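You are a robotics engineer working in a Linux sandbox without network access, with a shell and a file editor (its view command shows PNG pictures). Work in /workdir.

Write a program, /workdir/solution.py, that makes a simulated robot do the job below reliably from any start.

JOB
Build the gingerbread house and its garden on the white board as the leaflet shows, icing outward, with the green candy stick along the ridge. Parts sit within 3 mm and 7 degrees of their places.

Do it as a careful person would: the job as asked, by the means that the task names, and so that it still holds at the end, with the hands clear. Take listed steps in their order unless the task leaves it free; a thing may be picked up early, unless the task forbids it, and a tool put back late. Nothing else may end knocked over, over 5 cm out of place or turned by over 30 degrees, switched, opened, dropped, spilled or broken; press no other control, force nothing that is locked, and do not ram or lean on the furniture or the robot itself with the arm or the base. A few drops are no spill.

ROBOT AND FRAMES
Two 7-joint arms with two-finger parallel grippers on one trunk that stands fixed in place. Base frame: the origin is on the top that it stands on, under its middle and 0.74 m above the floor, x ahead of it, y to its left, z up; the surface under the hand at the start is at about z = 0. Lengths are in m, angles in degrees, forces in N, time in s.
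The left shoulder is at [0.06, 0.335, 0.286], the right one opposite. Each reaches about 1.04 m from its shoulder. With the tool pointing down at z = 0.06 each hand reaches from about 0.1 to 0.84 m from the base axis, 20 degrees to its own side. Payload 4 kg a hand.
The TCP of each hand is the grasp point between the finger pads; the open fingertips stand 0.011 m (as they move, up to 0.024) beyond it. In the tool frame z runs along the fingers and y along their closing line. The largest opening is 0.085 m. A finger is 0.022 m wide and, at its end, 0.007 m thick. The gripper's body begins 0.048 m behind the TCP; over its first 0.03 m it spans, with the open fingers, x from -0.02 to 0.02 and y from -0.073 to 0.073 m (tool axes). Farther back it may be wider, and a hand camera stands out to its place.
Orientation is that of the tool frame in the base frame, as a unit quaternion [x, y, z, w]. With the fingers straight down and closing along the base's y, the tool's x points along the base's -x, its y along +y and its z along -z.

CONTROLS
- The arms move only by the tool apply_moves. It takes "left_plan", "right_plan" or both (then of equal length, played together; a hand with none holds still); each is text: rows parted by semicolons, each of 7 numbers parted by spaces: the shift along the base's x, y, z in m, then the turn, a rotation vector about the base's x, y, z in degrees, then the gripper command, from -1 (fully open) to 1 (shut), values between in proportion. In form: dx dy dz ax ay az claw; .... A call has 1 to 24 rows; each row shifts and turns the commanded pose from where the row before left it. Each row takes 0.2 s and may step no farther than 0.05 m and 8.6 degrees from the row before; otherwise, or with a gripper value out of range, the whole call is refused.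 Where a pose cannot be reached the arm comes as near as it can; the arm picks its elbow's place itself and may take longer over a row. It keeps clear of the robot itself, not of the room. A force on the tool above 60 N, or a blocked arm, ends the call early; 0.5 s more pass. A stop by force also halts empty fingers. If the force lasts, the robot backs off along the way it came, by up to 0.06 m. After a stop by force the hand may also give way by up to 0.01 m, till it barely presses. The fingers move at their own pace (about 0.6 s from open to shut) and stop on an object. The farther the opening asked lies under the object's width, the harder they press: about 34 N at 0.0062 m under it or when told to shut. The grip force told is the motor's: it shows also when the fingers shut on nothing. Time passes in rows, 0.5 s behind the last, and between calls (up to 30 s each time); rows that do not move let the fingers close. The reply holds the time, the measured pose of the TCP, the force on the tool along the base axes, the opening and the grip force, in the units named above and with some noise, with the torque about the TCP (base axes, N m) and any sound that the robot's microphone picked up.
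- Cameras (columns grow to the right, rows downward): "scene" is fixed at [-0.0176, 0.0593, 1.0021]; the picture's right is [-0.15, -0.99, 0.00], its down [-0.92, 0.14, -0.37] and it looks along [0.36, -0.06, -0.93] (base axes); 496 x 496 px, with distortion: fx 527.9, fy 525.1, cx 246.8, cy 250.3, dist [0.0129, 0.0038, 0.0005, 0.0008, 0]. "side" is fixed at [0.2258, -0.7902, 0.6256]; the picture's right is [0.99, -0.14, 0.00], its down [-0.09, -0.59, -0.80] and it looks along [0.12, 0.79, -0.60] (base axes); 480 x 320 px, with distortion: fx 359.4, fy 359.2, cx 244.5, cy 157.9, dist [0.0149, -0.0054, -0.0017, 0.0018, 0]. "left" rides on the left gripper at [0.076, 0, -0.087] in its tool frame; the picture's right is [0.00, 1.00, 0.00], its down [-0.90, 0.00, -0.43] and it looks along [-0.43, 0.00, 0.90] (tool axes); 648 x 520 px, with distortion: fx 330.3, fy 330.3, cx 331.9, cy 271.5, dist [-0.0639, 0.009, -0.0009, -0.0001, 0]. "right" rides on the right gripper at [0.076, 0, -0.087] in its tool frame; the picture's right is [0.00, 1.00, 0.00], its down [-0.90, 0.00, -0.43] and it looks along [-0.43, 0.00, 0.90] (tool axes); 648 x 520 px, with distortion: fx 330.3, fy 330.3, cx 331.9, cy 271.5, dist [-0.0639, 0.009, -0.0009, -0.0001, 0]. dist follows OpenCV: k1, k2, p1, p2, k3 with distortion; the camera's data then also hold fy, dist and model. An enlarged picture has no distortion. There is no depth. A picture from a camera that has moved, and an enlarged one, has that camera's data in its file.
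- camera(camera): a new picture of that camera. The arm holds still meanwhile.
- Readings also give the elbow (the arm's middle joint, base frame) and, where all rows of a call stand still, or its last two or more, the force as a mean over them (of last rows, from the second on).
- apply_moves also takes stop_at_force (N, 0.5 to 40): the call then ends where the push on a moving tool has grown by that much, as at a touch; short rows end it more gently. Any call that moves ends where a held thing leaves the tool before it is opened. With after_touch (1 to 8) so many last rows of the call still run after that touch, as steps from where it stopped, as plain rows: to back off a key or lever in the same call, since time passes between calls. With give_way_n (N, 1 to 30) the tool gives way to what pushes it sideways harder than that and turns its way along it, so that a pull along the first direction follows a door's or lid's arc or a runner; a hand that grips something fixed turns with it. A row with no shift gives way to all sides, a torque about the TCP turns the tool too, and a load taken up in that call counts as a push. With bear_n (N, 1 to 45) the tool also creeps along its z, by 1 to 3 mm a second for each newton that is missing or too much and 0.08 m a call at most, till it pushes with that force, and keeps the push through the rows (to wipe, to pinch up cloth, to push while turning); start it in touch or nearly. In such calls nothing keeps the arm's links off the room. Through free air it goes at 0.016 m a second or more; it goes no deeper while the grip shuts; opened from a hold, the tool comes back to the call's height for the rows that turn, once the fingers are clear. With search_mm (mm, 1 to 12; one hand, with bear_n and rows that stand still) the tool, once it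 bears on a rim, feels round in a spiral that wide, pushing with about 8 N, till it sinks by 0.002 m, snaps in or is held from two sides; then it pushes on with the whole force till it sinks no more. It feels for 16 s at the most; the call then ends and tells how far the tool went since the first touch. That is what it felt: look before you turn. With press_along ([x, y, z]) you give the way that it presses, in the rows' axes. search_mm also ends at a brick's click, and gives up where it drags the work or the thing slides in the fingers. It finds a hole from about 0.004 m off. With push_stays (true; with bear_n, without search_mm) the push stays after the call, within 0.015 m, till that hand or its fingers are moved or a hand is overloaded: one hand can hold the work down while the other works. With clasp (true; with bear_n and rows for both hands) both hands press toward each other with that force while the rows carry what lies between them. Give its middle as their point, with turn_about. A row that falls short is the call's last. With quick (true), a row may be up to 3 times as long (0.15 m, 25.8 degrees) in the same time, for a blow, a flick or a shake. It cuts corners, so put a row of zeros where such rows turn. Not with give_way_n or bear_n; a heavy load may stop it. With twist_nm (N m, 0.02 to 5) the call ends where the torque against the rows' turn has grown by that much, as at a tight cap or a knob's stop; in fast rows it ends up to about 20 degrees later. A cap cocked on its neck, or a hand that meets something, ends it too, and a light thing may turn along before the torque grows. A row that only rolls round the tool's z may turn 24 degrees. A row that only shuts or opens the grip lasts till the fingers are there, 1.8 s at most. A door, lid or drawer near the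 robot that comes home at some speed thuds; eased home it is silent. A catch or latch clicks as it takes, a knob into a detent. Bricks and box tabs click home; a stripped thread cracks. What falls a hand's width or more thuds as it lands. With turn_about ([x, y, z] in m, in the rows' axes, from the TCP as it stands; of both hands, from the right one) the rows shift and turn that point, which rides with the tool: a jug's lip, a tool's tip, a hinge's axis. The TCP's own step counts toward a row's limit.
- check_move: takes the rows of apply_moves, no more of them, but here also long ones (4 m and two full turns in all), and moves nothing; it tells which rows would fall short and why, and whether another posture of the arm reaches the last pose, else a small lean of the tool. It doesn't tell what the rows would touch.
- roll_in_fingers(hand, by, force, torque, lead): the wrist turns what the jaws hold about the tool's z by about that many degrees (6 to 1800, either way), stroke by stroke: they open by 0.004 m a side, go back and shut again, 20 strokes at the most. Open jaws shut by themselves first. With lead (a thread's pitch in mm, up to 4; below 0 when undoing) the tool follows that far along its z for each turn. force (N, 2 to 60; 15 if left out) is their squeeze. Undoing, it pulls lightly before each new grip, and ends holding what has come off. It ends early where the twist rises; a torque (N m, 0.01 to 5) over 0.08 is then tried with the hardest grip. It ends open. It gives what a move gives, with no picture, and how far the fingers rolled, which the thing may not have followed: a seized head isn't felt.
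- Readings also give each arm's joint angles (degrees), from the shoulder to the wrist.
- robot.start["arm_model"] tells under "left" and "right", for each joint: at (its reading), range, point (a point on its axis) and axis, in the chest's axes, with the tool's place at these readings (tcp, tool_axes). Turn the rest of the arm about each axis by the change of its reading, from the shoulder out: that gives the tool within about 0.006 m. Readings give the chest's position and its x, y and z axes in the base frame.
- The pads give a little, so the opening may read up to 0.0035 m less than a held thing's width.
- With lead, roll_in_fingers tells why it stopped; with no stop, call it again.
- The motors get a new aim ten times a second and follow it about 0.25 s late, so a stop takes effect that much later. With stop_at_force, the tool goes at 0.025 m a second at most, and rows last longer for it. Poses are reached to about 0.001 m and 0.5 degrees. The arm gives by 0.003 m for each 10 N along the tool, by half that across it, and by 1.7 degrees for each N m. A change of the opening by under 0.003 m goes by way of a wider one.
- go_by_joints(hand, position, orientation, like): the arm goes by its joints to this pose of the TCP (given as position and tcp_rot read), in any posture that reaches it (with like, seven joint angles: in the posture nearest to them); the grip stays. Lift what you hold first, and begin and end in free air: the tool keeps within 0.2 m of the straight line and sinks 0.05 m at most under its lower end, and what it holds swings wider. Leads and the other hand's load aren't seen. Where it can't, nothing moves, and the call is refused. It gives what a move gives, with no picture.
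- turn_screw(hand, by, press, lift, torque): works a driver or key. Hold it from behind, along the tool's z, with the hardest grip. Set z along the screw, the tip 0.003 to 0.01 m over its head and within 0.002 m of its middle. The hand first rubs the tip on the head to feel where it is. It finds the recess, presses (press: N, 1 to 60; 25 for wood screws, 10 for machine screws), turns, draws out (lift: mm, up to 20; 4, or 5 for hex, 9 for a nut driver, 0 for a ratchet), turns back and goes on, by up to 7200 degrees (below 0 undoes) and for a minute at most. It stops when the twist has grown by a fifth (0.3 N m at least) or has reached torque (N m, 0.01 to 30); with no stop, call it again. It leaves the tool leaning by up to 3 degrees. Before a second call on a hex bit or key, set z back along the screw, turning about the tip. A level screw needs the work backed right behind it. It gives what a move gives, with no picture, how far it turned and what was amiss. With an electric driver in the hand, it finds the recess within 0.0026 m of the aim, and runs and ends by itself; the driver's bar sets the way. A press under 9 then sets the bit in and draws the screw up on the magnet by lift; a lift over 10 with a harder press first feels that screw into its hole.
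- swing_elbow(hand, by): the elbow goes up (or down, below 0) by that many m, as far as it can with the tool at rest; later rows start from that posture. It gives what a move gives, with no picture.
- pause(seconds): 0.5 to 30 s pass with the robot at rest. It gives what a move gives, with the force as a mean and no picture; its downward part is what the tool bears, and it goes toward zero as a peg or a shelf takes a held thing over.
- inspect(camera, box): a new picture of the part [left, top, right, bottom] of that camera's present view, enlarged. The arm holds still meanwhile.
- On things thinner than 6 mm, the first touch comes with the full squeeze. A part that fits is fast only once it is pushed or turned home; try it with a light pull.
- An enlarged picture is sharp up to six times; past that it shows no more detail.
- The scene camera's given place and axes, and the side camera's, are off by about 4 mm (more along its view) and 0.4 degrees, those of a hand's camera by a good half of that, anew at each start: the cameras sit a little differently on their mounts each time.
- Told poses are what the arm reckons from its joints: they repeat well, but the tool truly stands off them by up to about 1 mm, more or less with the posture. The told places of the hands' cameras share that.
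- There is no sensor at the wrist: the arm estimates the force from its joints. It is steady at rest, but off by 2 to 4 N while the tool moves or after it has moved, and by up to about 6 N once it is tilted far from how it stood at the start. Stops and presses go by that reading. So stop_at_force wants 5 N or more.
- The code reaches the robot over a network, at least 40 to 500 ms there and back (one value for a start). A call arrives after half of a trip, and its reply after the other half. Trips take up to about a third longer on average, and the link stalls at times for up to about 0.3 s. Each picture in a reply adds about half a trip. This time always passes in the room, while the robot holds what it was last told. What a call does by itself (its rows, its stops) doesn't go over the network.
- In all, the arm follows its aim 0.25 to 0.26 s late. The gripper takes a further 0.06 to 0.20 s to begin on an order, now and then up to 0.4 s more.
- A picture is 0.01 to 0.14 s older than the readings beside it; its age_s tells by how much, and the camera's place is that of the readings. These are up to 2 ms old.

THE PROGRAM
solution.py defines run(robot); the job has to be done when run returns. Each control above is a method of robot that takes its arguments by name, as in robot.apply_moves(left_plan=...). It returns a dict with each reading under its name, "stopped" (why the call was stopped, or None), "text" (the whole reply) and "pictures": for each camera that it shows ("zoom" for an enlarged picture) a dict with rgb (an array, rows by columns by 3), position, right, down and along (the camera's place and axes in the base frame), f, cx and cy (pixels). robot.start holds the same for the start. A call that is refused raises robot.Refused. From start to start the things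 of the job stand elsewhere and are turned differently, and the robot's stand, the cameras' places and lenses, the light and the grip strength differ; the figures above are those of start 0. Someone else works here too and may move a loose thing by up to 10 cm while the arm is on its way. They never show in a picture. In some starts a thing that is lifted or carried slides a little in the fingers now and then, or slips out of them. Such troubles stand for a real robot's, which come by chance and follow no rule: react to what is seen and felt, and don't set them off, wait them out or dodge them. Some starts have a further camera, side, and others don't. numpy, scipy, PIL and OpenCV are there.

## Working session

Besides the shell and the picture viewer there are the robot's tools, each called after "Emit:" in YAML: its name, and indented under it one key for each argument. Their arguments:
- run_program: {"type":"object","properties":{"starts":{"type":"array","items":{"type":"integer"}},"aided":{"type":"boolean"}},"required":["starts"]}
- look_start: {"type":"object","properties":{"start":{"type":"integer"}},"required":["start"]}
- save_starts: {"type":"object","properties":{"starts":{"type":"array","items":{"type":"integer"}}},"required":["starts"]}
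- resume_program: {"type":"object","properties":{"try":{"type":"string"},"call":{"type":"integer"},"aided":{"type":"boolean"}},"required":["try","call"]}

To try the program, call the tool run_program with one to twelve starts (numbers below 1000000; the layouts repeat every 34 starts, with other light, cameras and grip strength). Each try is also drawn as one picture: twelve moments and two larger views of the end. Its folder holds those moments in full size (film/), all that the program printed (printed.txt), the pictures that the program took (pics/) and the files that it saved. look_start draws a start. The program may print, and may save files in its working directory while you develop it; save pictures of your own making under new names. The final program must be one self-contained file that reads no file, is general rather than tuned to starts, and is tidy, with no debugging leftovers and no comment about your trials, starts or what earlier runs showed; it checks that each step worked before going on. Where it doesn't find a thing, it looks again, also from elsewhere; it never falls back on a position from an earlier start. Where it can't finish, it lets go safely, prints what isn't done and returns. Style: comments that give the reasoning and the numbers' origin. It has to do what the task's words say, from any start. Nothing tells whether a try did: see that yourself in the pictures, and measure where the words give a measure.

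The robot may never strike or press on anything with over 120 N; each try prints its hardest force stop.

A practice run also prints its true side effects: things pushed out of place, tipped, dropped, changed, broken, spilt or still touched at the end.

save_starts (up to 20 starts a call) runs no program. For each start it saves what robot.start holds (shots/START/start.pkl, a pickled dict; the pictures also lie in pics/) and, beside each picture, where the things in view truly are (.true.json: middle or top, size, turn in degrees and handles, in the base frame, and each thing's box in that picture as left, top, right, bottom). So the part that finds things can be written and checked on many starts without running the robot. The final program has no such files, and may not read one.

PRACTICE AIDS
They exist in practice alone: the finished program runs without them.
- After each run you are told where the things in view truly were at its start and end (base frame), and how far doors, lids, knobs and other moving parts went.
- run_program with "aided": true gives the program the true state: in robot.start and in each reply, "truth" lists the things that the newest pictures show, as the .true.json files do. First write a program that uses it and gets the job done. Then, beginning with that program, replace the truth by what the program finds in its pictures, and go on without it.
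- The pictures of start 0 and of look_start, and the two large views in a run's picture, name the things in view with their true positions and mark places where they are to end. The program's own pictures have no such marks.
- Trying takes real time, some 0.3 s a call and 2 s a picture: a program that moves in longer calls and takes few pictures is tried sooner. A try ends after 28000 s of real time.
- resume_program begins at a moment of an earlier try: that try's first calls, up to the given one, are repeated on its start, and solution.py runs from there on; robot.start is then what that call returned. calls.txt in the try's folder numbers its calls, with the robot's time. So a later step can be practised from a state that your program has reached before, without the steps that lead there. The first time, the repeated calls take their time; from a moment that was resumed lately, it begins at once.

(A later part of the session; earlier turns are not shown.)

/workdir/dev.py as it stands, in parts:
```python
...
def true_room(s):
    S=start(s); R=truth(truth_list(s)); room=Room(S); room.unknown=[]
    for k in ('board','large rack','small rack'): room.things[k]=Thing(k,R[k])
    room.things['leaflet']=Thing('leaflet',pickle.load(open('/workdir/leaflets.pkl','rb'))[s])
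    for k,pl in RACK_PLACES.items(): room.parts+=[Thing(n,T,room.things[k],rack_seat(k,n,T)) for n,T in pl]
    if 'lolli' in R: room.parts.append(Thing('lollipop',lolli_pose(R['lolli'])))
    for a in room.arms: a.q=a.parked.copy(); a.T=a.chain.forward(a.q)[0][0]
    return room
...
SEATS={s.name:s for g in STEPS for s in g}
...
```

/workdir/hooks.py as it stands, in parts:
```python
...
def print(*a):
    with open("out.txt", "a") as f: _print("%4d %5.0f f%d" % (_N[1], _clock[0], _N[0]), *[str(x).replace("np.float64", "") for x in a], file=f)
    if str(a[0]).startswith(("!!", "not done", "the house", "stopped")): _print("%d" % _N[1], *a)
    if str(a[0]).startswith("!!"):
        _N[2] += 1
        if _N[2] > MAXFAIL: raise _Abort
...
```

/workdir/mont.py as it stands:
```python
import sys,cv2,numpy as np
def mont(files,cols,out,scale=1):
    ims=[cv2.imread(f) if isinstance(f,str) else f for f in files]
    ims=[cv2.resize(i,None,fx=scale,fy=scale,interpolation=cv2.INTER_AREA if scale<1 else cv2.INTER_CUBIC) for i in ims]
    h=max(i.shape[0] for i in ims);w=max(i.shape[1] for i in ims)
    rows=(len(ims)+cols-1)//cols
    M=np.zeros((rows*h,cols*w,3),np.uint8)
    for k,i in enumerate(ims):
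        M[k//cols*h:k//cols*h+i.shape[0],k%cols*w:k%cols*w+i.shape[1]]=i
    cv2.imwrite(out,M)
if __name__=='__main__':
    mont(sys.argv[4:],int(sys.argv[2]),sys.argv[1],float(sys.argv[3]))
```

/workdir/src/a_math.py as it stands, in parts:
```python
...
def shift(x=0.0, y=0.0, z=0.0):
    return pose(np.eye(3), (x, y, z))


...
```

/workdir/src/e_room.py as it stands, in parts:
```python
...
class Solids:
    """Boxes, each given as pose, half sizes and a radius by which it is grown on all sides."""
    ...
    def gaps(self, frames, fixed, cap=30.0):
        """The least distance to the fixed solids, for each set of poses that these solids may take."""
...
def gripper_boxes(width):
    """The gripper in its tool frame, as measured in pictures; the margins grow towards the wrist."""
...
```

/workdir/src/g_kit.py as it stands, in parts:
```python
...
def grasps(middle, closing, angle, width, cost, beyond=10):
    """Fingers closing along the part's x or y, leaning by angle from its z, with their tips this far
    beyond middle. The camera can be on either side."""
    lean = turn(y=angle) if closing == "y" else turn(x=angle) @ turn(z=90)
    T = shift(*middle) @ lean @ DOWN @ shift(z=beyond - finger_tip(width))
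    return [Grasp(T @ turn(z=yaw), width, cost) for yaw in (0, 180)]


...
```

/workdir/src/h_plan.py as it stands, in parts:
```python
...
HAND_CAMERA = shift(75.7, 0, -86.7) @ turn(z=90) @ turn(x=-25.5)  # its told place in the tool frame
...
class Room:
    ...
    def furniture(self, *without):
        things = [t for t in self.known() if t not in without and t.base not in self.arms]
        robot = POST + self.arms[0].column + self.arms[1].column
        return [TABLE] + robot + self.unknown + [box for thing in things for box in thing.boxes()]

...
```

```bash
cd /workdir; cat dev.py lg.py gw.py mock.py t6.py src/c_kin.py
```

```text
import glob,pickle,time,json,sys
for _f in sorted(glob.glob('/workdir/src/*.py')): exec(compile(open(_f).read(),_f,'exec'))
np.set_printoptions(precision=2,suppress=True,linewidth=200)
def overlay(fit,k=0,scale=2,flip=False):
    e=fit.edges[k]; im=cv2.resize(e.view.rgb[:,:,::-1].astype(np.uint8),None,fx=scale,fy=scale,interpolation=cv2.INTER_CUBIC)
    m,w=fit.matches[k]
    for p,ww,d in zip(e.pixels,w,e.distinct):
        c=((0,255,0) if ww>0.12 else (0,0,255)) if d else ((255,255,0) if ww>0.12 else (255,0,255))
        cv2.circle(im,tuple(np.round(((p+.5)*scale-.5)*16).astype(int)),int(8*scale),c,-1,cv2.LINE_AA,4)
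    return np.ascontiguousarray(im[::-1,::-1]) if flip else im
def tool(st,h): return pose(Rotation.from_quat(st[h+'_tcp_rot']).as_matrix(),1000*np.array(st[h+'_position']))
from mont import mont
def start(s): return pickle.load(open(f'/workdir/shots/{s}/start.pkl','rb'))
def truth_list(s):
    out={}
    for f in glob.glob(f'/workdir/shots/{s}/pics/*.true.json'):
        for t in json.load(open(f))['things']: out[(t['name'],tuple(t['centre']))]=t
    return list(out.values())
def truth(things):
    """poses of board, racks, lollipop"""
    by={}
    for t in things: by.setdefault(t['name'],[]).append(t)
    c=lambda t:1000*np.array(t['centre'])
    R={}
    if 'slotted house board' in by: t=by['slotted house board'][0]; R['board']=flat(*c(t)[:2],t['yaw'],20)
    for n,off in (('gingerbread door gable',(0,23)),('gingerbread window gable',(0,-23))):
        if n in by: t=by[n][0]; R['large rack']=flat(*c(t)[:2],t['yaw'],22)@shift(*off)
    for n,off in (('gingerbread door piece',(30,115)),('pointed tree half',(30,-69)),('tabbed tree half',(30,-23))):
        if n in by: t=by[n][0]; R['small rack']=flat(*c(t)[:2],t['yaw'],22)@shift(*off)
    if 'lollipop' in by: R['lolli']=by['lollipop'][0]
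    return R
def lolli_pose(t):
    c=1000*np.array(t['centre'])
    if t['tilt']<30 or t['tilt']>150: return shift(*c)@turn(x=180)@shift(z=-40)
    a=np.radians(t['yaw']-90); z=vec(np.cos(a)*.988,np.sin(a)*.988,.156)
    return level(pose(np.c_[z,z,z],c-40*z))
def true_room(s):
    S=start(s); R=truth(truth_list(s)); room=Room(S); room.unknown=[]
    for k in ('board','large rack','small rack'): room.things[k]=Thing(k,R[k])
    room.things['leaflet']=Thing('leaflet',pickle.load(open('/workdir/leaflets.pkl','rb'))[s])
    for k,pl in RACK_PLACES.items(): room.parts+=[Thing(n,T,room.things[k],rack_seat(k,n,T)) for n,T in pl]
    if 'lolli' in R: room.parts.append(Thing('lollipop',lolli_pose(R['lolli'])))
    for a in room.arms: a.q=a.parked.copy(); a.T=a.chain.forward(a.q)[0][0]
    return room
def sub(p,*pairs):
    p='/workdir/src/'+p; s=open(p).read()
    for a,b in pairs:
        assert s.count(a)==1,(p,s.count(a),a); s=s.replace(a,b)
    open(p,'w').write(s)
import types as _types
_m=_types.ModuleType('sol'); sys.modules['sol']=_m
for _c in (Room,Arm,Thing,Shape,View,Chain,Seat): setattr(_m,_c.__name__,_c)
def load_fit(run,n):
    room,views,loose,widths,k=pickle.load(open(glob.glob(f'/workdir/runs/{run:03d}_*/fits/{n:03d}.pkl')[0],'rb'))
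    for v in views: v.rgb=v.rgb.astype(np.float32)
    H=Job.__new__(Job); H.room=room
    return H,views,loose,widths,k
def load_room(run,s,n):
    room,views,loose,widths,k=pickle.load(open(f'/workdir/runs/{run:03d}_start{s}/fits/{n:03d}.pkl','rb'))
    for v in views: v.rgb=v.rgb.astype(np.float32)
    for t in list(room.things.values())+room.parts: t.shape=SHAPES[t.kind]
    H=Job.__new__(Job); H.room=room
    return H,views,loose,widths,k
SEATS={s.name:s for g in STEPS for s in g}

_named = {**{("shape", k): v for k, v in SHAPES.items()}, **{("seat", s.name): s for g in STEPS for s in g}}
def _load(path):
    p = pickle.Unpickler(open(path, "rb")); p.persistent_load = _named.get; return p.load()
View.__setstate__ = lambda v, d: v.__dict__.update(d, rgb=d["rgb"].astype(np.float32))
def rundir(run,s=None): return glob.glob(f'/workdir/runs/{run:03d}_start{"*" if s is None else s}')[0]
def lf(run,s,n):
    room,views,loose,widths,*rest=_load(f'{rundir(run,s)}/fits/{n:03d}.pkl')
    if not hasattr(room,'unknown'): room.unknown=[]
    if not hasattr(room,'backdrop'): room.backdrop=Room(start(s%34)).backdrop
    for t in list(room.things.values())+room.parts: t.shape=SHAPES[t.kind]
    H=Job.__new__(Job); H.room=room
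    return H,views,loose,widths,rest
def ls(run,s,n):
    H=Job.__new__(Job); H.room,H.scene,H.scene_error,_=_load(f'{rundir(run,s)}/state/{n:03d}.pkl'); return H
import sys,re,glob
def calls(run,s):
    t=open(f'/workdir/runs/{run:03d}_start{s}/log.txt').read()
    out={}
    for m in re.finditer(r'^(\d+) (\w+) (\{.*?)\n -> (.*?)(?=^\d+ \w+ \{|\Z)',t,re.S|re.M):
        out[int(m[1])]=(m[2],m[3],m[4])
    return out
if __name__=='__main__':
    c=calls(int(sys.argv[1]),int(sys.argv[2])); pat=sys.argv[3]
    for a in sys.argv[4:]:
        lo,_,hi=a.partition('-')
        for n in range(int(lo),int(hi or lo)+1):
            k,args,text=c[n]
            print(n,k,' | '.join(l.replace('left_','l ').replace('right_','r ') for l in text.splitlines() if re.search(pat,l) or not re.match(r'(left|right|chest|clock)',l)))
import sys,re,glob
run,s,a,b=map(int,sys.argv[1:5])
t=open(glob.glob(f'runs/{run:03d}_start{s}')[0]+'/log.txt').read()
for m in re.finditer(r'^(\d+) (\w+) (.*)\n -> ((?:.|\n)*?)(?=^\d+ \w+ \{|\Z)',t,re.M):
    n=int(m[1])
    if a<=n<=b and m[2]=='apply_moves':
        h='left' if 'left_plan' in m[3] else 'right'; c=float(re.search(r"(-?[\d.]+)(;|')",m[3].split(':',1)[1][2:])[1])
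        g=lambda k:re.search(h+'_'+k+r': (.*)',m[4])[1]
        print(n,h,'asked %.1f'%(85*(1-c)/2),'w',g('gripper_width'),'F',g('grasp_force'),g('position'),g('ft_force'),*re.findall(r'stopped[^;]*|sound.*',m[4]))
"""kinematic stand-in for the robot: python mock.py start [event ...]; events: slide:N drop:N move:N (N = number of the grip)"""
import os,sys,types,shutil,time
import dev as D
from dev import np,cv2,Rotation,shift,turn,inv,apply,pose,vec,flat,unit
def surface(shape):
    pts=[np.linspace(a,b,int(np.linalg.norm(a-b))+2) for a,b in shape.edges]
    if len(shape.faces)<70 or shape is D.SHAPES['roof']:
        loops=shape.faces[0][0]; g=D.grid(np.arange(-70,70,2.),np.arange(-10,110,2.))
        ins=np.array([cv2.pointPolygonTest(loops[0][:,[0,2]].astype(np.float32),tuple(p),False)>0 for p in g])
        pts+=[np.insert(g[ins],1,y,1) for y in (-3.3,3.3)]
    return np.vstack(pts)
SURF={k:surface(s) for k,s in D.SHAPES.items() if k not in D.REST_HEIGHT}
class Mock:
    class Refused(Exception): pass
    def __init__(s,n,events):
        s.start=D.start(n); s.w=D.true_room(n); s.events=events; s.clock=0; s.grips=0; s.rng=np.random.default_rng(n+int(os.environ.get('SEED',0))); s.timer=None
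        for a in s.w.arms: a.read(s.start); a.grip=0
        s.arms={a.name:a for a in s.w.arms}; s.warned=set()
    def reply(s,stopped=None):
        r={'clock':s.clock,'stopped':stopped,'text':'','pictures':{}}
        for h,a in s.arms.items():
            r.update({h+'_position':a.T[:3,3]/1000,h+'_tcp_rot':Rotation.from_matrix(a.T[:3,:3]).as_quat(),h+'_joint angles':a.q,h+'_gripper_width':a.width/1000,h+'_ft_force':[0,0,0],h+'_grasp_force':a.grip})
        return r
    def claw(s,a,c):
        w=85*(1-c)/2
        if a.load:
            if w>a.width:
                p=a.load; a.load=None; a.grip=0; a.width=w
                if p.base is a:
                    p.put(p.T)
                    for b in s.w.things.values():
                        if b.kind!='leaflet' and (np.abs(apply(inv(b.T)@p.T,p.shape.middle)[:2])<b.shape.corners.max(0)[:2]).all(): p.put(p.T,b)
                    for seat in D.SEATS.values():
                        if seat.kind==p.kind=='stick' and p.base is s.w.things['board'] and p.T[2,3]>100: p.local=shift(z=-4.5)@p.local
            return
        if w<a.width-.01:
            tip=D.finger_tip(w)
            for p in s.w.parts:
                x=apply(inv(a.T)@p.T,SURF[p.kind]); x=x[(abs(x[:,0])<11)&(x[:,2]<tip)&(x[:,2]>tip-37)&(abs(x[:,1])<a.width/2+.5)]
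                if len(x) and np.ptp(x[:,1])>w:
                    a.load=p; a.width=np.ptp(x[:,1]); a.grip=7; p.put(a.T@shift(y=-(x[:,1].max()+x[:,1].min())/2)@inv(a.T)@p.T,a); s.grips+=1; s.timer=14; return
        a.width=w
    def event(s,a):
        p=a.load
        for e in s.events:
            k,n=e.split(':')[:2]
            if int(n)!=s.grips: continue
            if k=='slide': p.put(shift(z=-7)@p.T,a)
            if k=='move':
                b=s.w.things[(e.split(':')+['board'])[2].replace('_',' ')]; b.local=shift(-50,20)@b.local@turn(z=12)
            if k=='drop':
                a.load=None; a.grip=0; a.width=85*(1-a.c)/2; c=apply(p.T,p.shape.middle); fixed=D.Solids(s.w.furniture(p)[1:]); own=D.Solids(p.boxes(np.eye(4)))
                for j in range(999):
                    T=flat(*(c[:2]+s.rng.normal(0,30+j,2)),s.rng.uniform(0,360))@(D.LYING[p.kind][s.rng.integers(len(D.LYING[p.kind]))] if p.kind in D.LYING else shift(z=3.3)@turn(x=s.rng.choice([90,-90]))@shift(*-p.shape.middle))
                    if own.gaps(T@own.T,fixed)[0]>8 and T[0,3]>130 and T[0,3]<520: break
                p.put(T); print('mock: dropped',p.kind,T[:3,3].round(),T[2,:3].round(1)); return 'lost'
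    def apply_moves(s,**k):
        plans={h:np.array([r.split() for r in k[h+'_plan'].split(';')],float) for h in s.arms if h+'_plan' in k}
        for h,rows in plans.items():
            if len(rows)>24 or np.linalg.norm(rows[:,:3],axis=1).max()>.05 or np.linalg.norm(rows[:,3:6],axis=1).max()>8.6: raise s.Refused('row')
            a=s.arms[h]; qs=[]
            for r in rows:
                a.T=D.moved(a.T,r[:6]*(1000,1000,1000,1,1,1)); q,ok=a.chain.refine(a.q[None],a.T[None],5); a.q=q[0]; a.c=r[6]; s.claw(a,r[6]); s.clock+=.2; qs.append(a.q)
                if a.load and s.timer is not None and r[:3].any():
                    s.timer-=1
                    if s.timer==0 and s.event(a): return s.reply('the held thing left')
            g=a.gaps(np.array(qs),D.Solids(s.w.furniture(*[p for p in s.w.parts if p is a.load or np.linalg.norm(apply(p.T,p.shape.middle)-a.T[:3,3])<p.shape.radius+25])),a.width).min()
            if g<-1.5: print('mock: collision',h,round(g,1),'at',round(s.clock))
        s.clock+=.7; return s.reply()
    def check_move(s,**k): return {'text':''}
    def picture(s,name,box=None):
        p=dict(s.start['pictures'][name]); p['dist']=None; size=vec(*p['rgb'].shape[1::-1])
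        if name in s.arms:
            T=s.arms[name].T@D.HAND_CAMERA; p.update(position=T[:3,3]/1000,right=T[:3,0],down=T[:3,1],along=T[:3,2])
        if box:
            z=size[0]/(box[2]-box[0]); p.update(f=p['f']*z,cx=(p['cx']-box[0])*z,cy=(p['cy']-box[1])*z)
        q=dict(p,rgb=np.zeros((int(2*size[1]),int(2*size[0]),3),np.uint8),f=2*p['f'],cx=2*p['cx']+.5,cy=2*p['cy']+.5); v=D.View(q,name); E=inv(v.T)
        bodies=[(t.shape,t.T) for t in s.w.known()]+[(s.w.backdrop,np.eye(4))]
        for a in s.w.arms: bodies+=[(D.finger_pads(a.width),a.T),(D.finger_bodies(a.width-.01),a.T)]
        for t in s.w.parts:
            if t.kind not in D.LYING:
                ice=D.Shape()
                for y in (-3.5,3.5)[:2 if 'tree' in t.kind or t.kind=='fence' else 1]:
                    for z in (12,22): ice.block((-10,y-.3,z+t.shape.middle[2]-17),(10,y+.3,z+t.shape.middle[2]-14),'white')
                bodies.append((ice.finish(),t.T))
        near,which,mat=D.render(v,[(sh,E@T) for sh,T in bodies])
        im=np.array([c[0] for c in D.COLOURS.values()],np.float32)[mat]
        gy,gx=np.gradient(near); n=np.dstack([gx*v.f,gy*v.f,near+1e-9]); im*=np.where(which<0,1,.85+.15*unit(n)@unit(vec(.5,.6,.6)))[...,None]
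        for j,(sh,T) in enumerate(bodies):
            for m in sh.marks:
                k=np.zeros(which.shape,np.uint8); cv2.fillPoly(k,[np.round(np.clip(v.project(apply(T,m)),-9e3,9e3)*16).astype(np.int32)],1,shift=4); im[(k>0)&(which==j)]*=.4
        p['rgb']=np.clip(cv2.GaussianBlur(cv2.resize(im,None,fx=.5,fy=.5,interpolation=cv2.INTER_AREA),(0,0),.6)+s.rng.normal(0,1.5,p['rgb'].shape),0,255).astype(np.uint8); return p
    def camera(s,camera): return {'pictures':{camera:s.picture(camera)},'text':''}
    def inspect(s,camera,box): return {'pictures':{'zoom':s.picture(camera,box)},'text':''}
if __name__=='__main__':
    n=int(sys.argv[1]); d=f'/workdir/runs/999_start{n}'; shutil.rmtree(d,ignore_errors=True); os.makedirs(d); os.chdir(d)
    R=Mock(n,sys.argv[2:]); M=types.ModuleType('solution'); exec(compile(open('/workdir/solution.py').read(),'solution.py','exec'),M.__dict__)
    if 'ONLY' in os.environ:
        keep=os.environ['ONLY'].split(','); M.STEPS[:]=[g for g in M.STEPS if any(k in s.name for s in g for k in keep)]
    M.run(R); B=R.w.things['board']; bad=[]
    for g in M.STEPS:
        for seat in g:
            e=min((D.apart(B.T@T@shift(*p.shape.middle),p.T@shift(*p.shape.middle))[0] for p in R.w.parts if p.kind==seat.kind for T in seat.poses))
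            if e>2.5: bad.append((seat.name,round(e,1)))
    print('mock',n,'clock',round(R.clock),'bad',bad)
from dev import *
def desc(st):
    g=st.grasp; z=g.T[:3,2]; return st.task[0]+st.arm.name[0].upper()+('x' if abs(g.T[0,1])>.5 else 'y')+'%d'%round(np.degrees(np.arccos(-z[2])))+('h' if g.width==26 else '')
def virtual(room,part,seat,stops):
    part.local=seat.poses[0]; part.base=room.things['board']; part.seat=seat; part.done=True
    for a in room.arms: a.q=a.parked.copy()
    stops[-1].arm.q=stops[-1].after
if __name__=='__main__':
  for s in map(int,sys.argv[1:]) if len(sys.argv)>1 else range(34):
    room=true_room(s); board=room.things['board']; line=f'{s}:'; t=time.time()
    for step_ in STEPS:
        for seat,ps in room.order(step_):
            ps=[p for p in ps if not p.done]
            if not ps: line+=' none'; continue
            t1=time.time()
            try:
                c,part,stops=room.choose(ps,seat)
                line+=f' [{seat.name}:{c:.1f} '+','.join(desc(x) for x in stops)+' %.0fs]'%(time.time()-t1) if c>4.5 or len(stops)>4 or 'h' in desc(stops[-1]) or 'o' in [x.task[0] for x in stops] else ' .'
                virtual(room,part,seat,stops)
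            except Failed as e:
                line+=f' !!{seat.name}(%.0fs)'%(time.time()-t1); ps[0].local=seat.poses[0]; ps[0].base=board; ps[0].seat=seat; ps[0].done=True
    print(line,'%.0fs'%(time.time()-t),flush=True)
# ---------------------------------------------------------------- the arms' kinematics

class Chain:
    """One arm, from robot.start["arm_model"]. Every method works on a whole batch."""

    def __init__(self, model, chest):
        self.limits = np.array(model["range"], float)
        points = apply(chest, 1000 * np.array(model["point"]))
        axes = unit(np.array(model["axis"]) @ chest[:3, :3].T)
        tool = chest @ pose(Rotation.from_matrix(np.array(model["tool_axes"]).T).as_matrix(),
                            1000 * np.array(model["tcp"]))
        # Turn each joint back to zero, where the arm points straight up.
        for j, angle in enumerate(model["at"]):
            back = shift(*points[j]) @ turn(*(-angle * axes[j])) @ shift(*-points[j])
            points[j + 1:], axes[j + 1:] = apply(back, points[j + 1:]), axes[j + 1:] @ back[:3, :3].T
            tool = back @ tool
        self.points, self.axes, self.tool = points, axes, tool
        self.signs = np.sign(axes[:, 1] + axes[:, 2])
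        self.shoulder = points[1]
        self.upper, self.fore = points[3, 2] - points[1, 2], points[5, 2] - points[3, 2]
        self.hand = tool[2, 3] - points[5, 2]

    def forward(self, q):
        """Tool poses, and each joint's point and axis, for the postures q."""
        q = np.radians(np.atleast_2d(q))
        R, t = np.tile(np.eye(3), (len(q), 1, 1)), np.zeros((len(q), 3))
        points, axes = np.empty((len(q), 7, 3)), np.empty((len(q), 7, 3))
        for j in range(7):
            points[:, j], axes[:, j] = R @ self.points[j] + t, R @ self.axes[j]
            R = R @ turns_about(self.axes[j], q[:, j])
            t = points[:, j] - R @ self.points[j]
        T = np.tile(np.eye(4), (len(q), 1, 1))
        T[:, :3, :3], T[:, :3, 3] = R @ self.tool[:3, :3], R @ self.tool[:3, 3] + t
        return T, points, axes

    def refine(self, q, goals, rounds=4):
        """The postures nearest to q that reach the goals, and whether they do."""
        q = np.array(q, float)
        for k in range(rounds + 1):
            T, points, axes = self.forward(q)
            spin = np.cross(T[:, :3, :3], goals[:, :3, :3], axis=1).sum(2) / 2
            error = np.c_[(goals[:, :3, 3] - T[:, :3, 3]) / self.hand, spin]
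            if k < rounds:
                J = np.concatenate([np.cross(axes, T[:, None, :3, 3] - points) / self.hand, axes], 2)
                gain = np.linalg.solve(J.transpose(0, 2, 1) @ J + 1e-3 * np.eye(6), error[..., None])
                q += np.degrees(J @ gain)[..., 0]
        return q, np.abs(error).max(1) < 0.005

    def slack(self, q):
        """Degrees left to the nearest joint limit."""
        return np.minimum(q - self.limits[:, 0], self.limits[:, 1] - q).min(-1)

    def postures(self, goals, swivels=(0, 25, -25, 50, -50, 75, -75)):
        """All postures that roughly reach the goals, with the number of the goal that each belongs to.

        The closed form for a ball-jointed shoulder and wrist gives them for each swivel of the elbow
        (0 is straight up); refine then takes care of the real arm's small offsets.
        """
        index = np.repeat(np.arange(len(goals)), len(swivels))
        swivel = np.radians(np.tile(swivels, len(goals)))[:, None]
        line = goals[index, :3, 3] - self.hand * goals[index, :3, 2] - self.shoulder
        reach, along = np.linalg.norm(line, axis=1, keepdims=True), unit(line)
        up = unit(vec(0, 0, 1) - along * along[:, 2:])
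        out = up * np.cos(swivel) + np.cross(along, up) * np.sin(swivel)
        cos = np.clip((self.upper ** 2 + reach ** 2 - self.fore ** 2) / (2 * self.upper * reach), -1, 1)
        upper = along * cos + out * np.sqrt(1 - cos ** 2)
        hinge = np.cross(out, along)
        bend = np.arccos(np.clip((unit(line - self.upper * upper) * upper).sum(1), -1, 1))
        shoulder = np.stack([np.cross(hinge, upper), hinge, upper], 2)
        forearm = shoulder @ turns_about(vec(0, 1, 0), bend)
        wrist = forearm.transpose(0, 2, 1) @ goals[index, :3, :3] @ self.tool[:3, :3].T

        def zyz(R, side):
            return np.c_[np.arctan2(side * R[:, 1, 2], side * R[:, 0, 2]),
                         side * np.arccos(np.clip(R[:, 2, 2], -1, 1)),
                         np.arctan2(side * R[:, 2, 1], -side * R[:, 2, 0])]

        sides = list(itertools.product((1, -1), repeat=2))
        q = np.degrees(np.vstack([np.c_[zyz(shoulder, a), bend, zyz(wrist, b)] for a, b in sides])) * self.signs
        index = np.tile(index, len(sides))
        keep = (self.slack(q) > 2) & np.tile(cos[:, 0] < 0.995, len(sides))
        return q[keep], index[keep]
```

View /workdir/runs/029_start102/film.png

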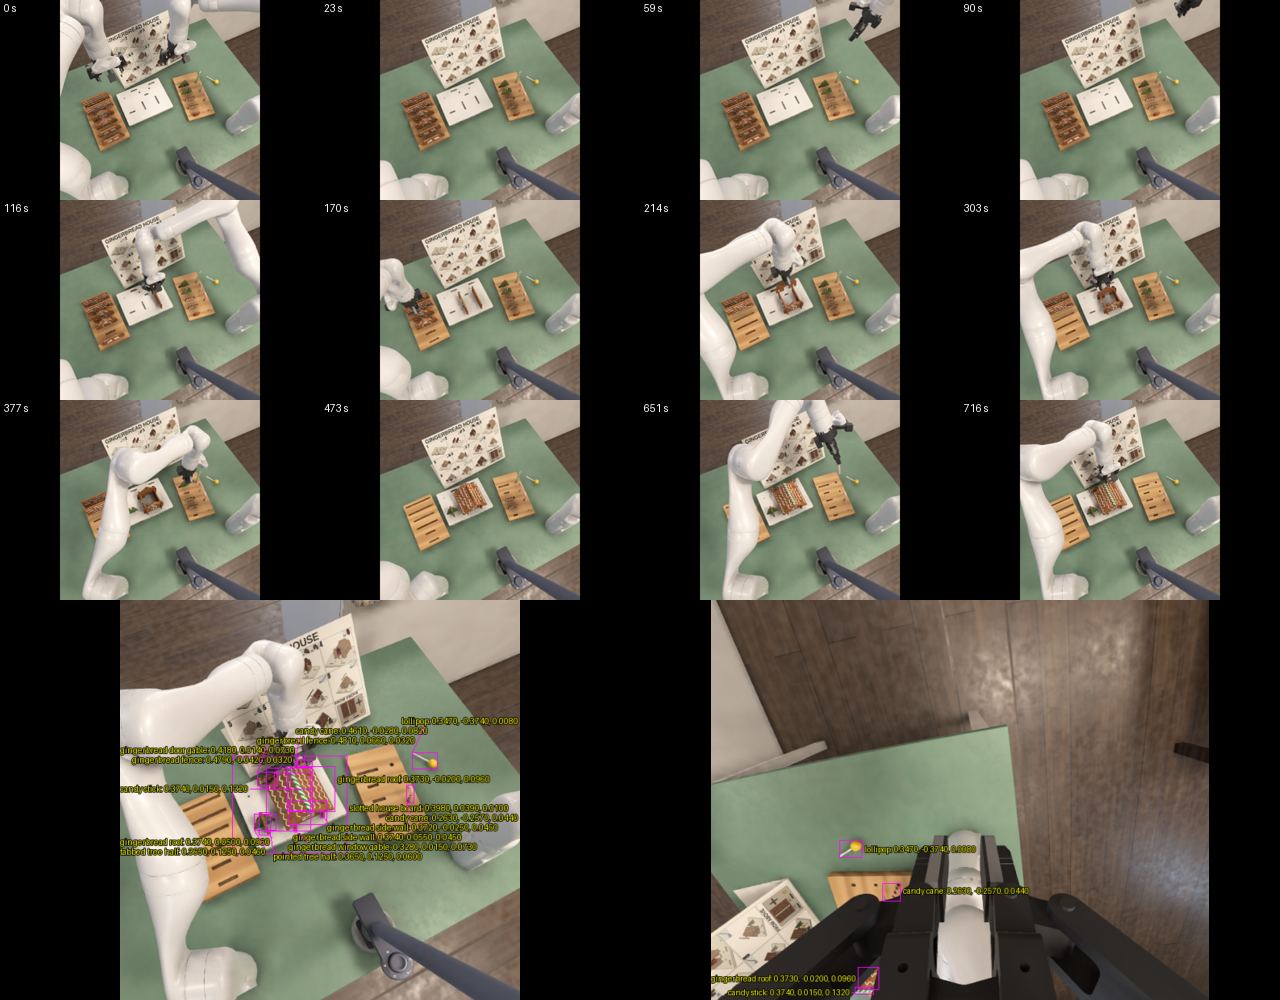

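```bash
cd /workdir; export OMP_NUM_THREADS=1; cat > t40.py <<'E'
from dev import *
room=true_room(0); B=room.things['board']
for n in ('left wall','right wall','window gable','door gable'):
    s=SEATS[n]; p=[p for p in room.parts if p.kind==s.kind and not p.done][0]; p.local,p.base,p.done=s.poses[0],B,True
door=[p for p in room.parts if p.kind=='door'][0]
fixed=Solids(room.furniture(door))
for z in (6,8,10,14,20):
  row=[]
  for angle in (10,12,15,17,20,25,30,45):
    gs=grasps((0, 4.5 - 11 * np.cos(np.radians(angle)), z), "x", angle, 32, 0, 0); r=[]
    for g in gs:
        m=[]
        for T in (B.T@SEATS['door'].poses[0],door.T):
            s=Solids(gripper_boxes(32)); m.append(min(s.gaps(shift(z=d)@T@g.T@s.T,fixed,9.)[0] for d in (0,10,20,32)))
        r.append('%.1f'%min(m)+('c' if (g.T@HAND_CAMERA)[1,3]>(g.T@shift(z=-86.7))[1,3] else ''))
    row.append(f'{angle}:'+'/'.join(r))
  print(z,' '.join(row))
E
python t40.py; grep -n "left the tool" runs/029_start*/log.txt | cut -c1-200; grep -n "slipped" runs/029_start*/out.txt
```

```text
6 10:-0.4/-0.4c 12:0.8/0.8c 15:2.8/2.8c 17:3.1/3.1c 20:-2.5/3.1c 25:-11.8/2.4c 30:-20.4/1.7c 45:-54.6/-54.6c
8 10:-0.4/-0.4c 12:0.8/0.8c 15:2.8/2.8c 17:3.1/3.1c 20:-1.5/3.2c 25:-10.8/3.5c 30:-19.4/3.7c 45:-53.6/-53.6c
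10 10:-0.4/-0.4c 12:0.8/0.8c 15:2.8/2.8c 17:3.1/3.1c 20:-0.5/3.2c 25:-9.8/3.5c 30:-18.4/3.7c 45:-52.6/-52.6c
14 10:-0.4/-0.4c 12:0.8/0.8c 15:2.8/2.8c 17:3.1/3.1c 20:1.5/3.2c 25:-7.8/3.5c 30:-16.4/3.7c 45:-50.0/-50.0c
20 10:-0.4/-0.4c 12:0.8/0.8c 15:2.8/2.8c 17:3.1/3.1c 20:3.2/3.2c 25:-4.8/3.5c 30:-13.4/3.7c 45:-45.8/-45.8c
runs/029_start101/log.txt:1989:stopped in row 6 (left hand): the held thing left the tool; the commanded pose is now the measured one
runs/029_start104/log.txt:3777:stopped in row 24 (left hand): the held thing left the tool; the commanded pose is now the measured one
runs/029_start105/log.txt:2046:stopped in row 4 (left hand): the held thing left the tool; the commanded pose is now the measured one
runs/029_start106/log.txt:1979:stopped in row 1 (left hand): the held thing left the tool; the commanded pose is now the measured one
runs/029_start107/log.txt:2401:stopped in row 7 (left hand): the held thing left the tool; the commanded pose is now the measured one
runs/029_start101/out.txt:86: 133   264 f43 !! door: it slipped out of the fingers
runs/029_start104/out.txt:186: 260   533 f97 !! left roof: it slipped out of the fingers
runs/029_start105/out.txt:86: 139   279 f51 !! door: it slipped out of the fingers
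runs/029_start107/out.txt:106: 161   361 f55 !! door: it slipped out of the fingers
```

```bash
cd /workdir; python gw.py 29 101 118 134; echo; python gw.py 29 105 122 140; echo;  python gw.py 29 106 122 140; echo; python gw.py 29 107 135 162; sed -n 78,110p runs/029_start101/out.txt | cut -c1-200
```

```text
118 left asked 43.0 w 0.0428 F 0.1 [0.2804, -0.1435, 0.1503] [-0.9, -0.1, 0.7]
119 left asked 43.0 w 0.0428 F 0.1 [0.1862, -0.1797, 0.1224] [-0.2, 0.2, -0.6]
121 left asked 43.0 w 0.0428 F 0.0 [0.2036, -0.1788, 0.0699] [-1.5, 0.5, 1.1]
122 left asked 43.0 w 0.0428 F 0.0 [0.2064, -0.179, 0.0647] [-1.0, 0.4, 1.3]
123 left asked 29.4 w 0.0308 F 6.2 [0.2063, -0.179, 0.065] [-0.8, 0.8, 1.1]
124 left asked 29.4 w 0.0308 F 6.5 [0.2056, -0.1792, 0.0977] [-1.7, -0.1, 0.9]
126 left asked 29.4 w 0.0308 F 6.1 [0.3519, 0.0389, 0.2111] [-2.3, -2.2, -0.1]
127 left asked 29.4 w 0.0308 F 6.8 [0.305, 0.1426, 0.1102] [0.5, 1.2, 0.0]
128 left asked 29.4 w 0.0308 F 7.2 [0.3135, 0.0394, 0.0928] [-0.5, 0.0, 0.3]
130 left asked 29.4 w 0.0308 F 6.4 [0.3162, 0.0384, 0.0808] [-0.4, 1.4, 0.5]
131 left asked 29.4 w 0.0308 F 5.9 [0.3164, 0.0388, 0.078] [-0.4, 1.8, -0.4]
132 left asked 29.4 w 0.0308 F 7.0 [0.3161, 0.0381, 0.0746] [-1.1, 2.0, 0.9]
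133 left asked 29.4 w 0.0312 F 4.1 [0.3165, 0.0384, 0.061] [-0.4, 1.3, -0.2] stopped in row 6 (left hand): the held thing left the tool

123 left asked 6.0 w 0.0068 F 3.3 [0.3203, 0.1374, 0.1873] [-1.1, 0.6, -0.1]
124 left asked 6.0 w 0.0068 F 2.9 [0.3202, 0.1377, 0.1846] [-0.6, 0.8, 0.2]
125 left asked 6.0 w 0.0068 F 2.8 [0.3187, 0.1371, 0.1803] [-0.5, -0.3, -0.3]
126 left asked 6.0 w 0.0068 F 2.7 [0.3206, 0.1366, 0.1182] [-1.0, 0.1, 0.0] stopped in row 16 (left hand): the force on the tool changed by as much as was asked
128 left asked 12.6 w 0.0127 F 0.1 [0.3208, 0.1376, 0.1187] [-1.0, 0.1, 0.2]
129 left asked 12.6 w 0.0127 F 0.0 [0.3208, 0.1371, 0.1788] [-1.5, 0.0, -3.4]
132 left asked 12.6 w 0.0127 F 0.0 [0.1778, -0.0736, 0.1234] [0.8, 1.2, -0.5]
133 left asked 12.6 w 0.0127 F 0.0 [0.1283, -0.1059, 0.122] [-0.1, 1.3, -1.8]
134 left asked 43.0 w 0.0429 F 0.0 [0.1286, -0.1058, 0.1223] [0.4, -0.6, -1.7]
136 left asked 43.0 w 0.0429 F 0.0 [0.1499, -0.1071, 0.0706] [-0.1, -0.4, 0.1]
137 left asked 43.0 w 0.0429 F 0.0 [0.1513, -0.1084, 0.0655] [-0.5, 0.1, 0.7]
138 left asked 29.4 w 0.0304 F 13.1 [0.1515, -0.1079, 0.0657] [-0.9, 0.7, 0.9]
139 left asked 29.4 w 0.0291 F 0.6 [0.1519, -0.1087, 0.0745] [0.2, -0.7, -0.6] stopped in row 4 (left hand): the held thing left the tool

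123 left asked 43.0 w 0.0428 F 0.0 [0.1613, -0.3727, 0.069] [-1.9, 0.4, -1.6]
124 left asked 43.0 w 0.0428 F 0.0 [0.1599, -0.3728, 0.0633] [-0.3, 0.4, -1.0]
125 left asked 29.4 w 0.0328 F 1.3 [0.159, -0.3721, 0.0631] [-0.7, -0.4, -1.1]
126 left asked 42.8 w 0.0428 F 0.0 [0.1594, -0.3724, 0.0633] [-0.4, 0.1, -0.9]
127 left asked 28.7 w 0.0288 F 0.2 [0.1593, -0.3724, 0.0633] [-0.4, 0.1, -0.9]
128 left asked 42.8 w 0.0428 F 0.1 [0.1593, -0.3724, 0.0633] [-0.7, 0.5, -0.9]
129 left asked 28.0 w 0.0284 F 2.0 [0.1593, -0.3724, 0.0633] [-1.0, 0.2, -1.0]
130 left asked 42.8 w 0.0432 F 0.1 [0.1593, -0.3724, 0.0633] [-1.1, 0.4, -0.6]
131 left asked 27.3 w 0.0281 F 0.5 [0.1593, -0.3723, 0.0634] [-1.6, 0.3, -1.0] stopped in row 1 (left hand): the held thing left the tool
132 left asked 43.0 w 0.0428 F 0.0 [0.1593, -0.3723, 0.0633] [-1.3, 0.0, -0.6]
133 left asked 43.0 w 0.0428 F 0.1 [0.1752, -0.3711, 0.1205] [-2.0, 0.2, -1.5]
136 left asked 43.0 w 0.0428 F 0.1 [0.6476, 0.1321, 0.3238] [-1.1, -0.8, -0.3]
137 left asked 43.0 w 0.0428 F 0.1 [0.2165, 0.6811, 0.4423] [0.5, 0.5, -1.3]
138 left asked 43.0 w 0.0428 F 0.1 [0.0131, 0.606, 0.4504] [-0.7, -0.7, -1.8]

135 left asked 12.6 w 0.0127 F 0.1 [0.2682, 0.1432, 0.1268] [-0.7, 0.1, -1.5]
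138 left asked 12.6 w 0.0127 F 0.1 [0.3004, 0.1478, 0.1502] [-0.5, -0.3, 0.1]
141 left asked 12.6 w 0.0127 F 0.0 [0.0117, 0.6058, 0.4503] [-0.4, 0.0, -0.1]
143 right asked 12.6 w 0.0127 F 0.1 [0.4695, -0.4298, 0.3723] [-0.6, 1.2, 0.5]
144 right asked 12.6 w 0.0127 F 0.0 [0.2773, 0.1483, 0.1632] [0.8, -0.6, -0.5]
145 right asked 12.6 w 0.0127 F 0.0 [0.2572, 0.1579, 0.1557] [1.7, -0.4, 0.2]
148 right asked 12.6 w 0.0127 F 0.2 [0.4857, -0.4338, 0.3059] [0.6, 0.1, -1.3]
149 right asked 12.6 w 0.0127 F 0.2 [0.0439, -0.6232, 0.44] [1.4, -1.3, 0.5]
150 right asked 12.6 w 0.0127 F 0.1 [0.0135, -0.6056, 0.4502] [1.7, -0.4, -0.6]
152 left asked 12.6 w 0.0127 F 0.1 [0.338, 0.4843, 0.2751] [0.2, 0.7, -0.4]
153 left asked 12.6 w 0.0127 F 0.0 [0.3, 0.1651, 0.1197] [-0.6, 0.9, -0.2]
154 left asked 43.0 w 0.0428 F 0.1 [0.2999, 0.1653, 0.1197] [-0.2, 1.5, -0.7]
156 left asked 43.0 w 0.0428 F 0.1 [0.281, 0.1625, 0.0705] [0.2, -0.8, 0.0]
157 left asked 43.0 w 0.0428 F 0.0 [0.2772, 0.1615, 0.0648] [-1.5, -0.9, -0.5]
158 left asked 29.4 w 0.0307 F 5.8 [0.2777, 0.162, 0.065] [-1.5, 0.9, -0.7]
159 left asked 29.4 w 0.0307 F 5.9 [0.2781, 0.1616, 0.0979] [-0.9, 0.6, -0.6]
161 left asked 29.4 w 0.0295 F 0.0 [0.2933, 0.1419, 0.1018] [-1.8, -0.6, -0.1] stopped in row 7 (left hand): the held thing left the tool
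 120   235 f40   refit small rack 1.0 520 [ 0.6  1.9 -1.3  0.2  0.1  0. ]
 120   235 f41   refit door 0.62 94 [-0.   0.1 -0.   0.9 -0.   0. ]
 122   240 f41  at [-0.7 -0.  -0.1  0.1 -0.2  0.4]
 123   241 f41  grip 32 30.8 6.2
 129   258 f42   refit board 0.99 1087 [ 3.2 -0.9  0.5 -0.  -0.  -0.1]
 129   258 f43   refit door 0.91 43 [ 0.6 -0.8 -0.2  1.5  1.9 -0.7]
 129   258 f43  held 0.91 0.5 2.6 False
 132   262 f43   line [-0.   0.4 -0.5 -0.  -0.   0.3]
 133   264 f43 !! door: it slipped out of the fingers
 139   274 f43 over board 0.98 0.98 [3. 0.]
 139   274 f43 over large rack 0.81 0.86 [5. 1.]
 139   274 f43 over small rack 0.82 0.84 [3. 0.]
 139   274 f43 over leaflet 1.0 1.0 [1. 0.]
 140   274 f44 !! door: it can't be found
 140   274 f44 not done: door, tabbed tree half, pointed tree half, left roof, right roof, candy stick, left fence, right fence, left cane, right cane, lollipop
 140   274 f44 real 441 cpu 25
```

```bash
cd /workdir; ls runs | tr '\n' ' ' | tail -c 600; echo; for d in runs/028_*; do echo $d; grep -v "^$" $d/out.txt | tail -12 | cut -c1-260; done | head -70; grep -h " grip " runs/029_*/out.txt | awk '{print $5,$6,$7}' | sort -n | tr '\n' ';'
```

```text
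tart0 016_start2 016_start4 016_start9 017_start0 017_start1 017_start3 017_start4 018_start3 019_start3 020_start3 021_start0 021_start10 021_start3 021_start4 022_start10 023_start100 023_start101 023_start102 023_start103 023_start104 023_start105 023_start106 023_start107 027_start100 027_start102 027_start103 027_start104 027_start105 027_start106 027_start209 027_start213 027_start219 027_start220 027_start223 027_start245 028_start102 028_start103 028_start105 028_start106 029_start100 029_start101 029_start102 029_start103 029_start104 029_start105 029_start106 029_start107 999_start0 
runs/028_start102
  71   140 f13   refit large rack 0.9 400 [ 0.1 -0.4 -0.4  0.4  0.   0. ]
  97   174 f13 EXP left door gable |6.0:6.7 2.5>2.4 4.4 4.4 3.6 5.4 6.6 |5.8:6.7 2.9 36.3
 102   178 f14   refit large rack 0.91 445 [-0.1  0.3 -0.2  0.1 -0.1  0.1]
 149   241 f14 EXP left window gable |6.0:6.7 0.7>0.6 1.8 3.3 6.3 4.6 1.7 |5.8:6.7 6.6 4.6 3.6 6.4 4.7 3.6 |5.5:6.7 6.0 4.9 34.4
 158   259 f15   refit small rack 1.0 543 [ 1.6 -3.9 -1.1  0.2  0.3  0.2]
 191   304 f15 EXP right door |6.0:6.7 5.7>6.0 0.9>0.2 1.4>1.8 3.7 0.8>0.6 1.0>0.8 |5.8:6.7 3.7 4.4 35.2
 196   309 f16   refit small rack 1.0 552 [ 0.1 -0.1 -0.1  0.   0.1 -0.1]
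 218   339 f16 EXP right fence |6.0:6.7 3.1>2.9 1.7 0.0>1.4 5.1 3.3 0.1>32.6
 223   344 f17   refit small rack 0.99 774 [-0.4 -0.1  0.3 -0.  -0.   0.1]
 248   378 f17 EXP right tabbed tree |6.0:6.7 1.3>0.9 1.3>1.7 2.1 4.9 4.5 0.2>0.1 |5.8:5.6 36.4
 253   390 f17 not done: left wall, right wall, window gable, door gable, door, tabbed tree half, pointed tree half, left roof, right roof, candy stick, left fence, right fence, left cane, right cane, lollipop
 253   390 f17 real 548 cpu 13
runs/028_start103
  67   122 f13   refit large rack 1.0 383 [-0.8 -1.3 -1.   0.1  0.4  0.1]
  90   150 f13 EXP left door gable |6.0:6.6 2.4>2.2 2.2 4.0 5.5 2.1 4.4 |5.8:5.5 30.9
  95   155 f14   refit large rack 0.93 439 [-0.1  0.1  0.7 -0.   0.  -0. ]
 104   167 f14 EXP left window gable |6.0:6.6 2.6>2.5 1.0>29.2
 113   185 f15   refit small rack 1.0 770 [ 2.2 -7.5 -0.9 -0.3  0.1  0.2]
 139   216 f15 EXP right tabbed tree |6.0:6.6 2.2>2.1 1.8 5.0 2.2 5.2 4.9 |5.8:6.6 4.8 30.9
 144   222 f16   refit small rack 1.0 741 [ 0.3  0.1 -0.2 -0.1 -0.1  0. ]
 173   257 f16 EXP right pointed tree |6.0:7.0 2.6>2.1 2.4 3.6 4.3 6.2 4.7 |5.8:6.6 3.6 5.1 30.3
 179   267 f17   refit large rack 0.99 447 [ 0.7 -0.9 -0.1  0.  -0.3  0.2]
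 202   295 f17 EXP right roof |6.0:6.6 2.7>2.9 5.4 2.5 5.7 4.1 1.6 |5.8:5.1 30.6
 208   310 f17 not done: left wall, right wall, window gable, door gable, door, tabbed tree half, pointed tree half, left roof, right roof, candy stick, left fence, right fence, left cane, right cane, lollipop
 208   310 f17 real 451 cpu 13
runs/028_start105
  76   154 f23   refit large rack 1.0 402 [-0.1 -0.5 -0.6 -0.   0.2  0. ]
 100   187 f23 EXP left door gable |6.0:6.8 3.7>3.5 3.5 2.9 3.4 1.9 0.5>1.3 |5.8:6.0 28.9
 106   199 f24   refit large rack 0.98 445 [ 0.   0.3  0.4  0.2 -0.1 -0. ]
 130   232 f24 EXP left window gable |6.0:6.8 2.8>3.0 0.0>0.2 4.3 1.7 2.7 4.9 |5.8:6.0 28.4
 139   249 f25   refit small rack 0.99 548 [-0.3  1.4 -1.2  0.2 -0.1 -0. ]
 168   288 f25 EXP right door |6.0:6.8 1.9>1.7 2.7 5.3 2.1 2.0 4.1 |5.8:6.8 5.6 5.4 28.9
 173   293 f26   refit small rack 1.0 558 [-0.1 -0.2 -0.2  0.1 -0.   0. ]
 205   336 f26 EXP right fence |6.0:6.8 1.6>0.9 4.0 1.7 3.8 1.6 3.1 |5.8:6.8 5.8 2.1 4.6 29.3
 211   347 f27   refit small rack 1.0 835 [-0.1  0.1 -0.  -0.2  0.   0. ]
 235   381 f27 EXP right tabbed tree |6.0:6.8 3.0>3.0 4.5 2.5 2.7 4.2 0.9>1.1 |5.8:5.2 28.5
 240   391 f27 not done: left wall, right wall, window gable, door gable, door, tabbed tree half, pointed tree half, left roof, right roof, candy stick, left fence, right fence, left cane, right cane, lollipop
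 240   391 f27 real 542 cpu 16
runs/028_start106
  66   123 f13   refit large rack 0.99 477 [-0.3 -0.1 -0.1 -0.   0.1  0.1]
  89   153 f13 EXP left door gable |6.0:6.8 2.6>2.0 5.1 2.7 3.6 4.6 4.5 |5.8:6.1 32.5
  95   164 f14   refit large rack 0.99 444 [ 0.2  0.1  0.2  0.4  0.1 -0.1]
 120   198 f14 EXP left window gable |6.0:6.8 3.3>2.9 0.7>0.6 4.1 0.4>0.9 3.4 4.9 |5.8:6.1 31.0
 129   217 f15   refit small rack 1.0 660 [-3.1 -2.2 -2.4  0.1 -0.1  0.2]
 154   250 f15 EXP right tabbed tree |6.0:6.8 4.9>4.2 1.1>1.1 5.2 4.9 0.2>0.2 1.8 |5.8:6.1 32.8
 159   255 f16   refit small rack 0.99 671 [ 0.6 -0.1  0.3  0.   0.   0. ]
 183   287 f16 EXP right pointed tree |6.0:6.8 3.6>3.0 5.0 4.8 1.2>1.4 2.6 3.4 |5.8:5.8 30.2
 189   298 f17   refit large rack 0.98 424 [-0.9 -0.3  0.4 -0.2 -0.2 -0.1]
 215   332 f17 EXP right roof |6.0:6.8 3.3>3.2 4.6 1.8 4.8 2.2 4.6 |5.8:6.8 6.1 30.3
 220   346 f17 not done: left wall, right wall, window gable, door gable, door, tabbed tree half, pointed tree half, left roof, right roof, candy stick, left fence, right fence, left cane, right cane, lollipop
 220   346 f17 real 495 cpu 12
6.6 5.9 29.5;6.6 6.1 29.1;6.6 6.4 23.5;6.6 6.4 24.7;6.6 6.5 23.1;6.6 6.6 0.3;6.6 6.6 2.4;6.6 6.6 2.5;6.6 6.6 2.6;6.6 6.6 3.6;6.6 6.6 3.8;6.6 6.6 4.2;6.6 6.6 4.5;6.6 6.6 4.5;6.6 6.6 4.7;6.6 6.6 5.6;6.6 6.6 5.8;6.6 6.7 0.1;6.6 6.7 0.9;6.6 6.7 1.0;6.6 6.7 2.3;6.6 6.7 2.3;6.6 6.7 2.4;6.6 6.7 2.9;6.6 6.7 3.1;6.6 6.7 3.1;6.6 6.7 3.1;6.6 6.7 3.2;6.6 6.7 3.3;6.6 6.7 3.3;6.6 6.7 3.6;6.6 6.7 3.6;6.6 6.7 3.7;6.6 6.7 3.8;6.6 6.7 3.8;6.6 6.7 3.9;6.6 6.7 4.0;6.6 6.7 4.0;6.6 6.7 4.0;6.6 6.7 4.0;6.6 6.7 4.1;6.6 6.7 4.2;6.6 6.7 4.2;6.6 6.7 4.3;6.6 6.7 4.3;6.6 6.7 4.4;6.6 6.7 4.9;6.6 6.7 5.0;6.6 6.7 5.0;6.6 6.7 5.2;6.6 6.7 5.2;6.6 6.7 5.9;6.6 6.7 5.9;6.6 6.7 6.1;6.6 6.8 2.3;6.6 6.8 3.0;6.6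 6.8 3.1;6.6 6.8 3.1;6.6 6.8 3.1;6.6 6.8 3.1;6.6 6.8 3.6;6.6 6.8 3.8;6.6 6.8 4.5;6.6 6.8 4.6;6.6 6.8 4.7;6.6 6.8 5.1;6.6 7.3 0.3;11 10.7 26.6;30.4 30.0 22.0;32 28.1 0.5;32 28.4 2.0;32 28.8 0.2;32 30.4 13.1;32 30.7 10.4;32 30.7 4.7;32 30.7 5.8;32 30.7 6.5;32 30.7 6.8;32 30.8 6.2;32 30.8 6.4;32 30.8 6.6;32 30.9 6.6;32 31.2 4.4;32 31.2 4.6;32 32.8 1.3;
```

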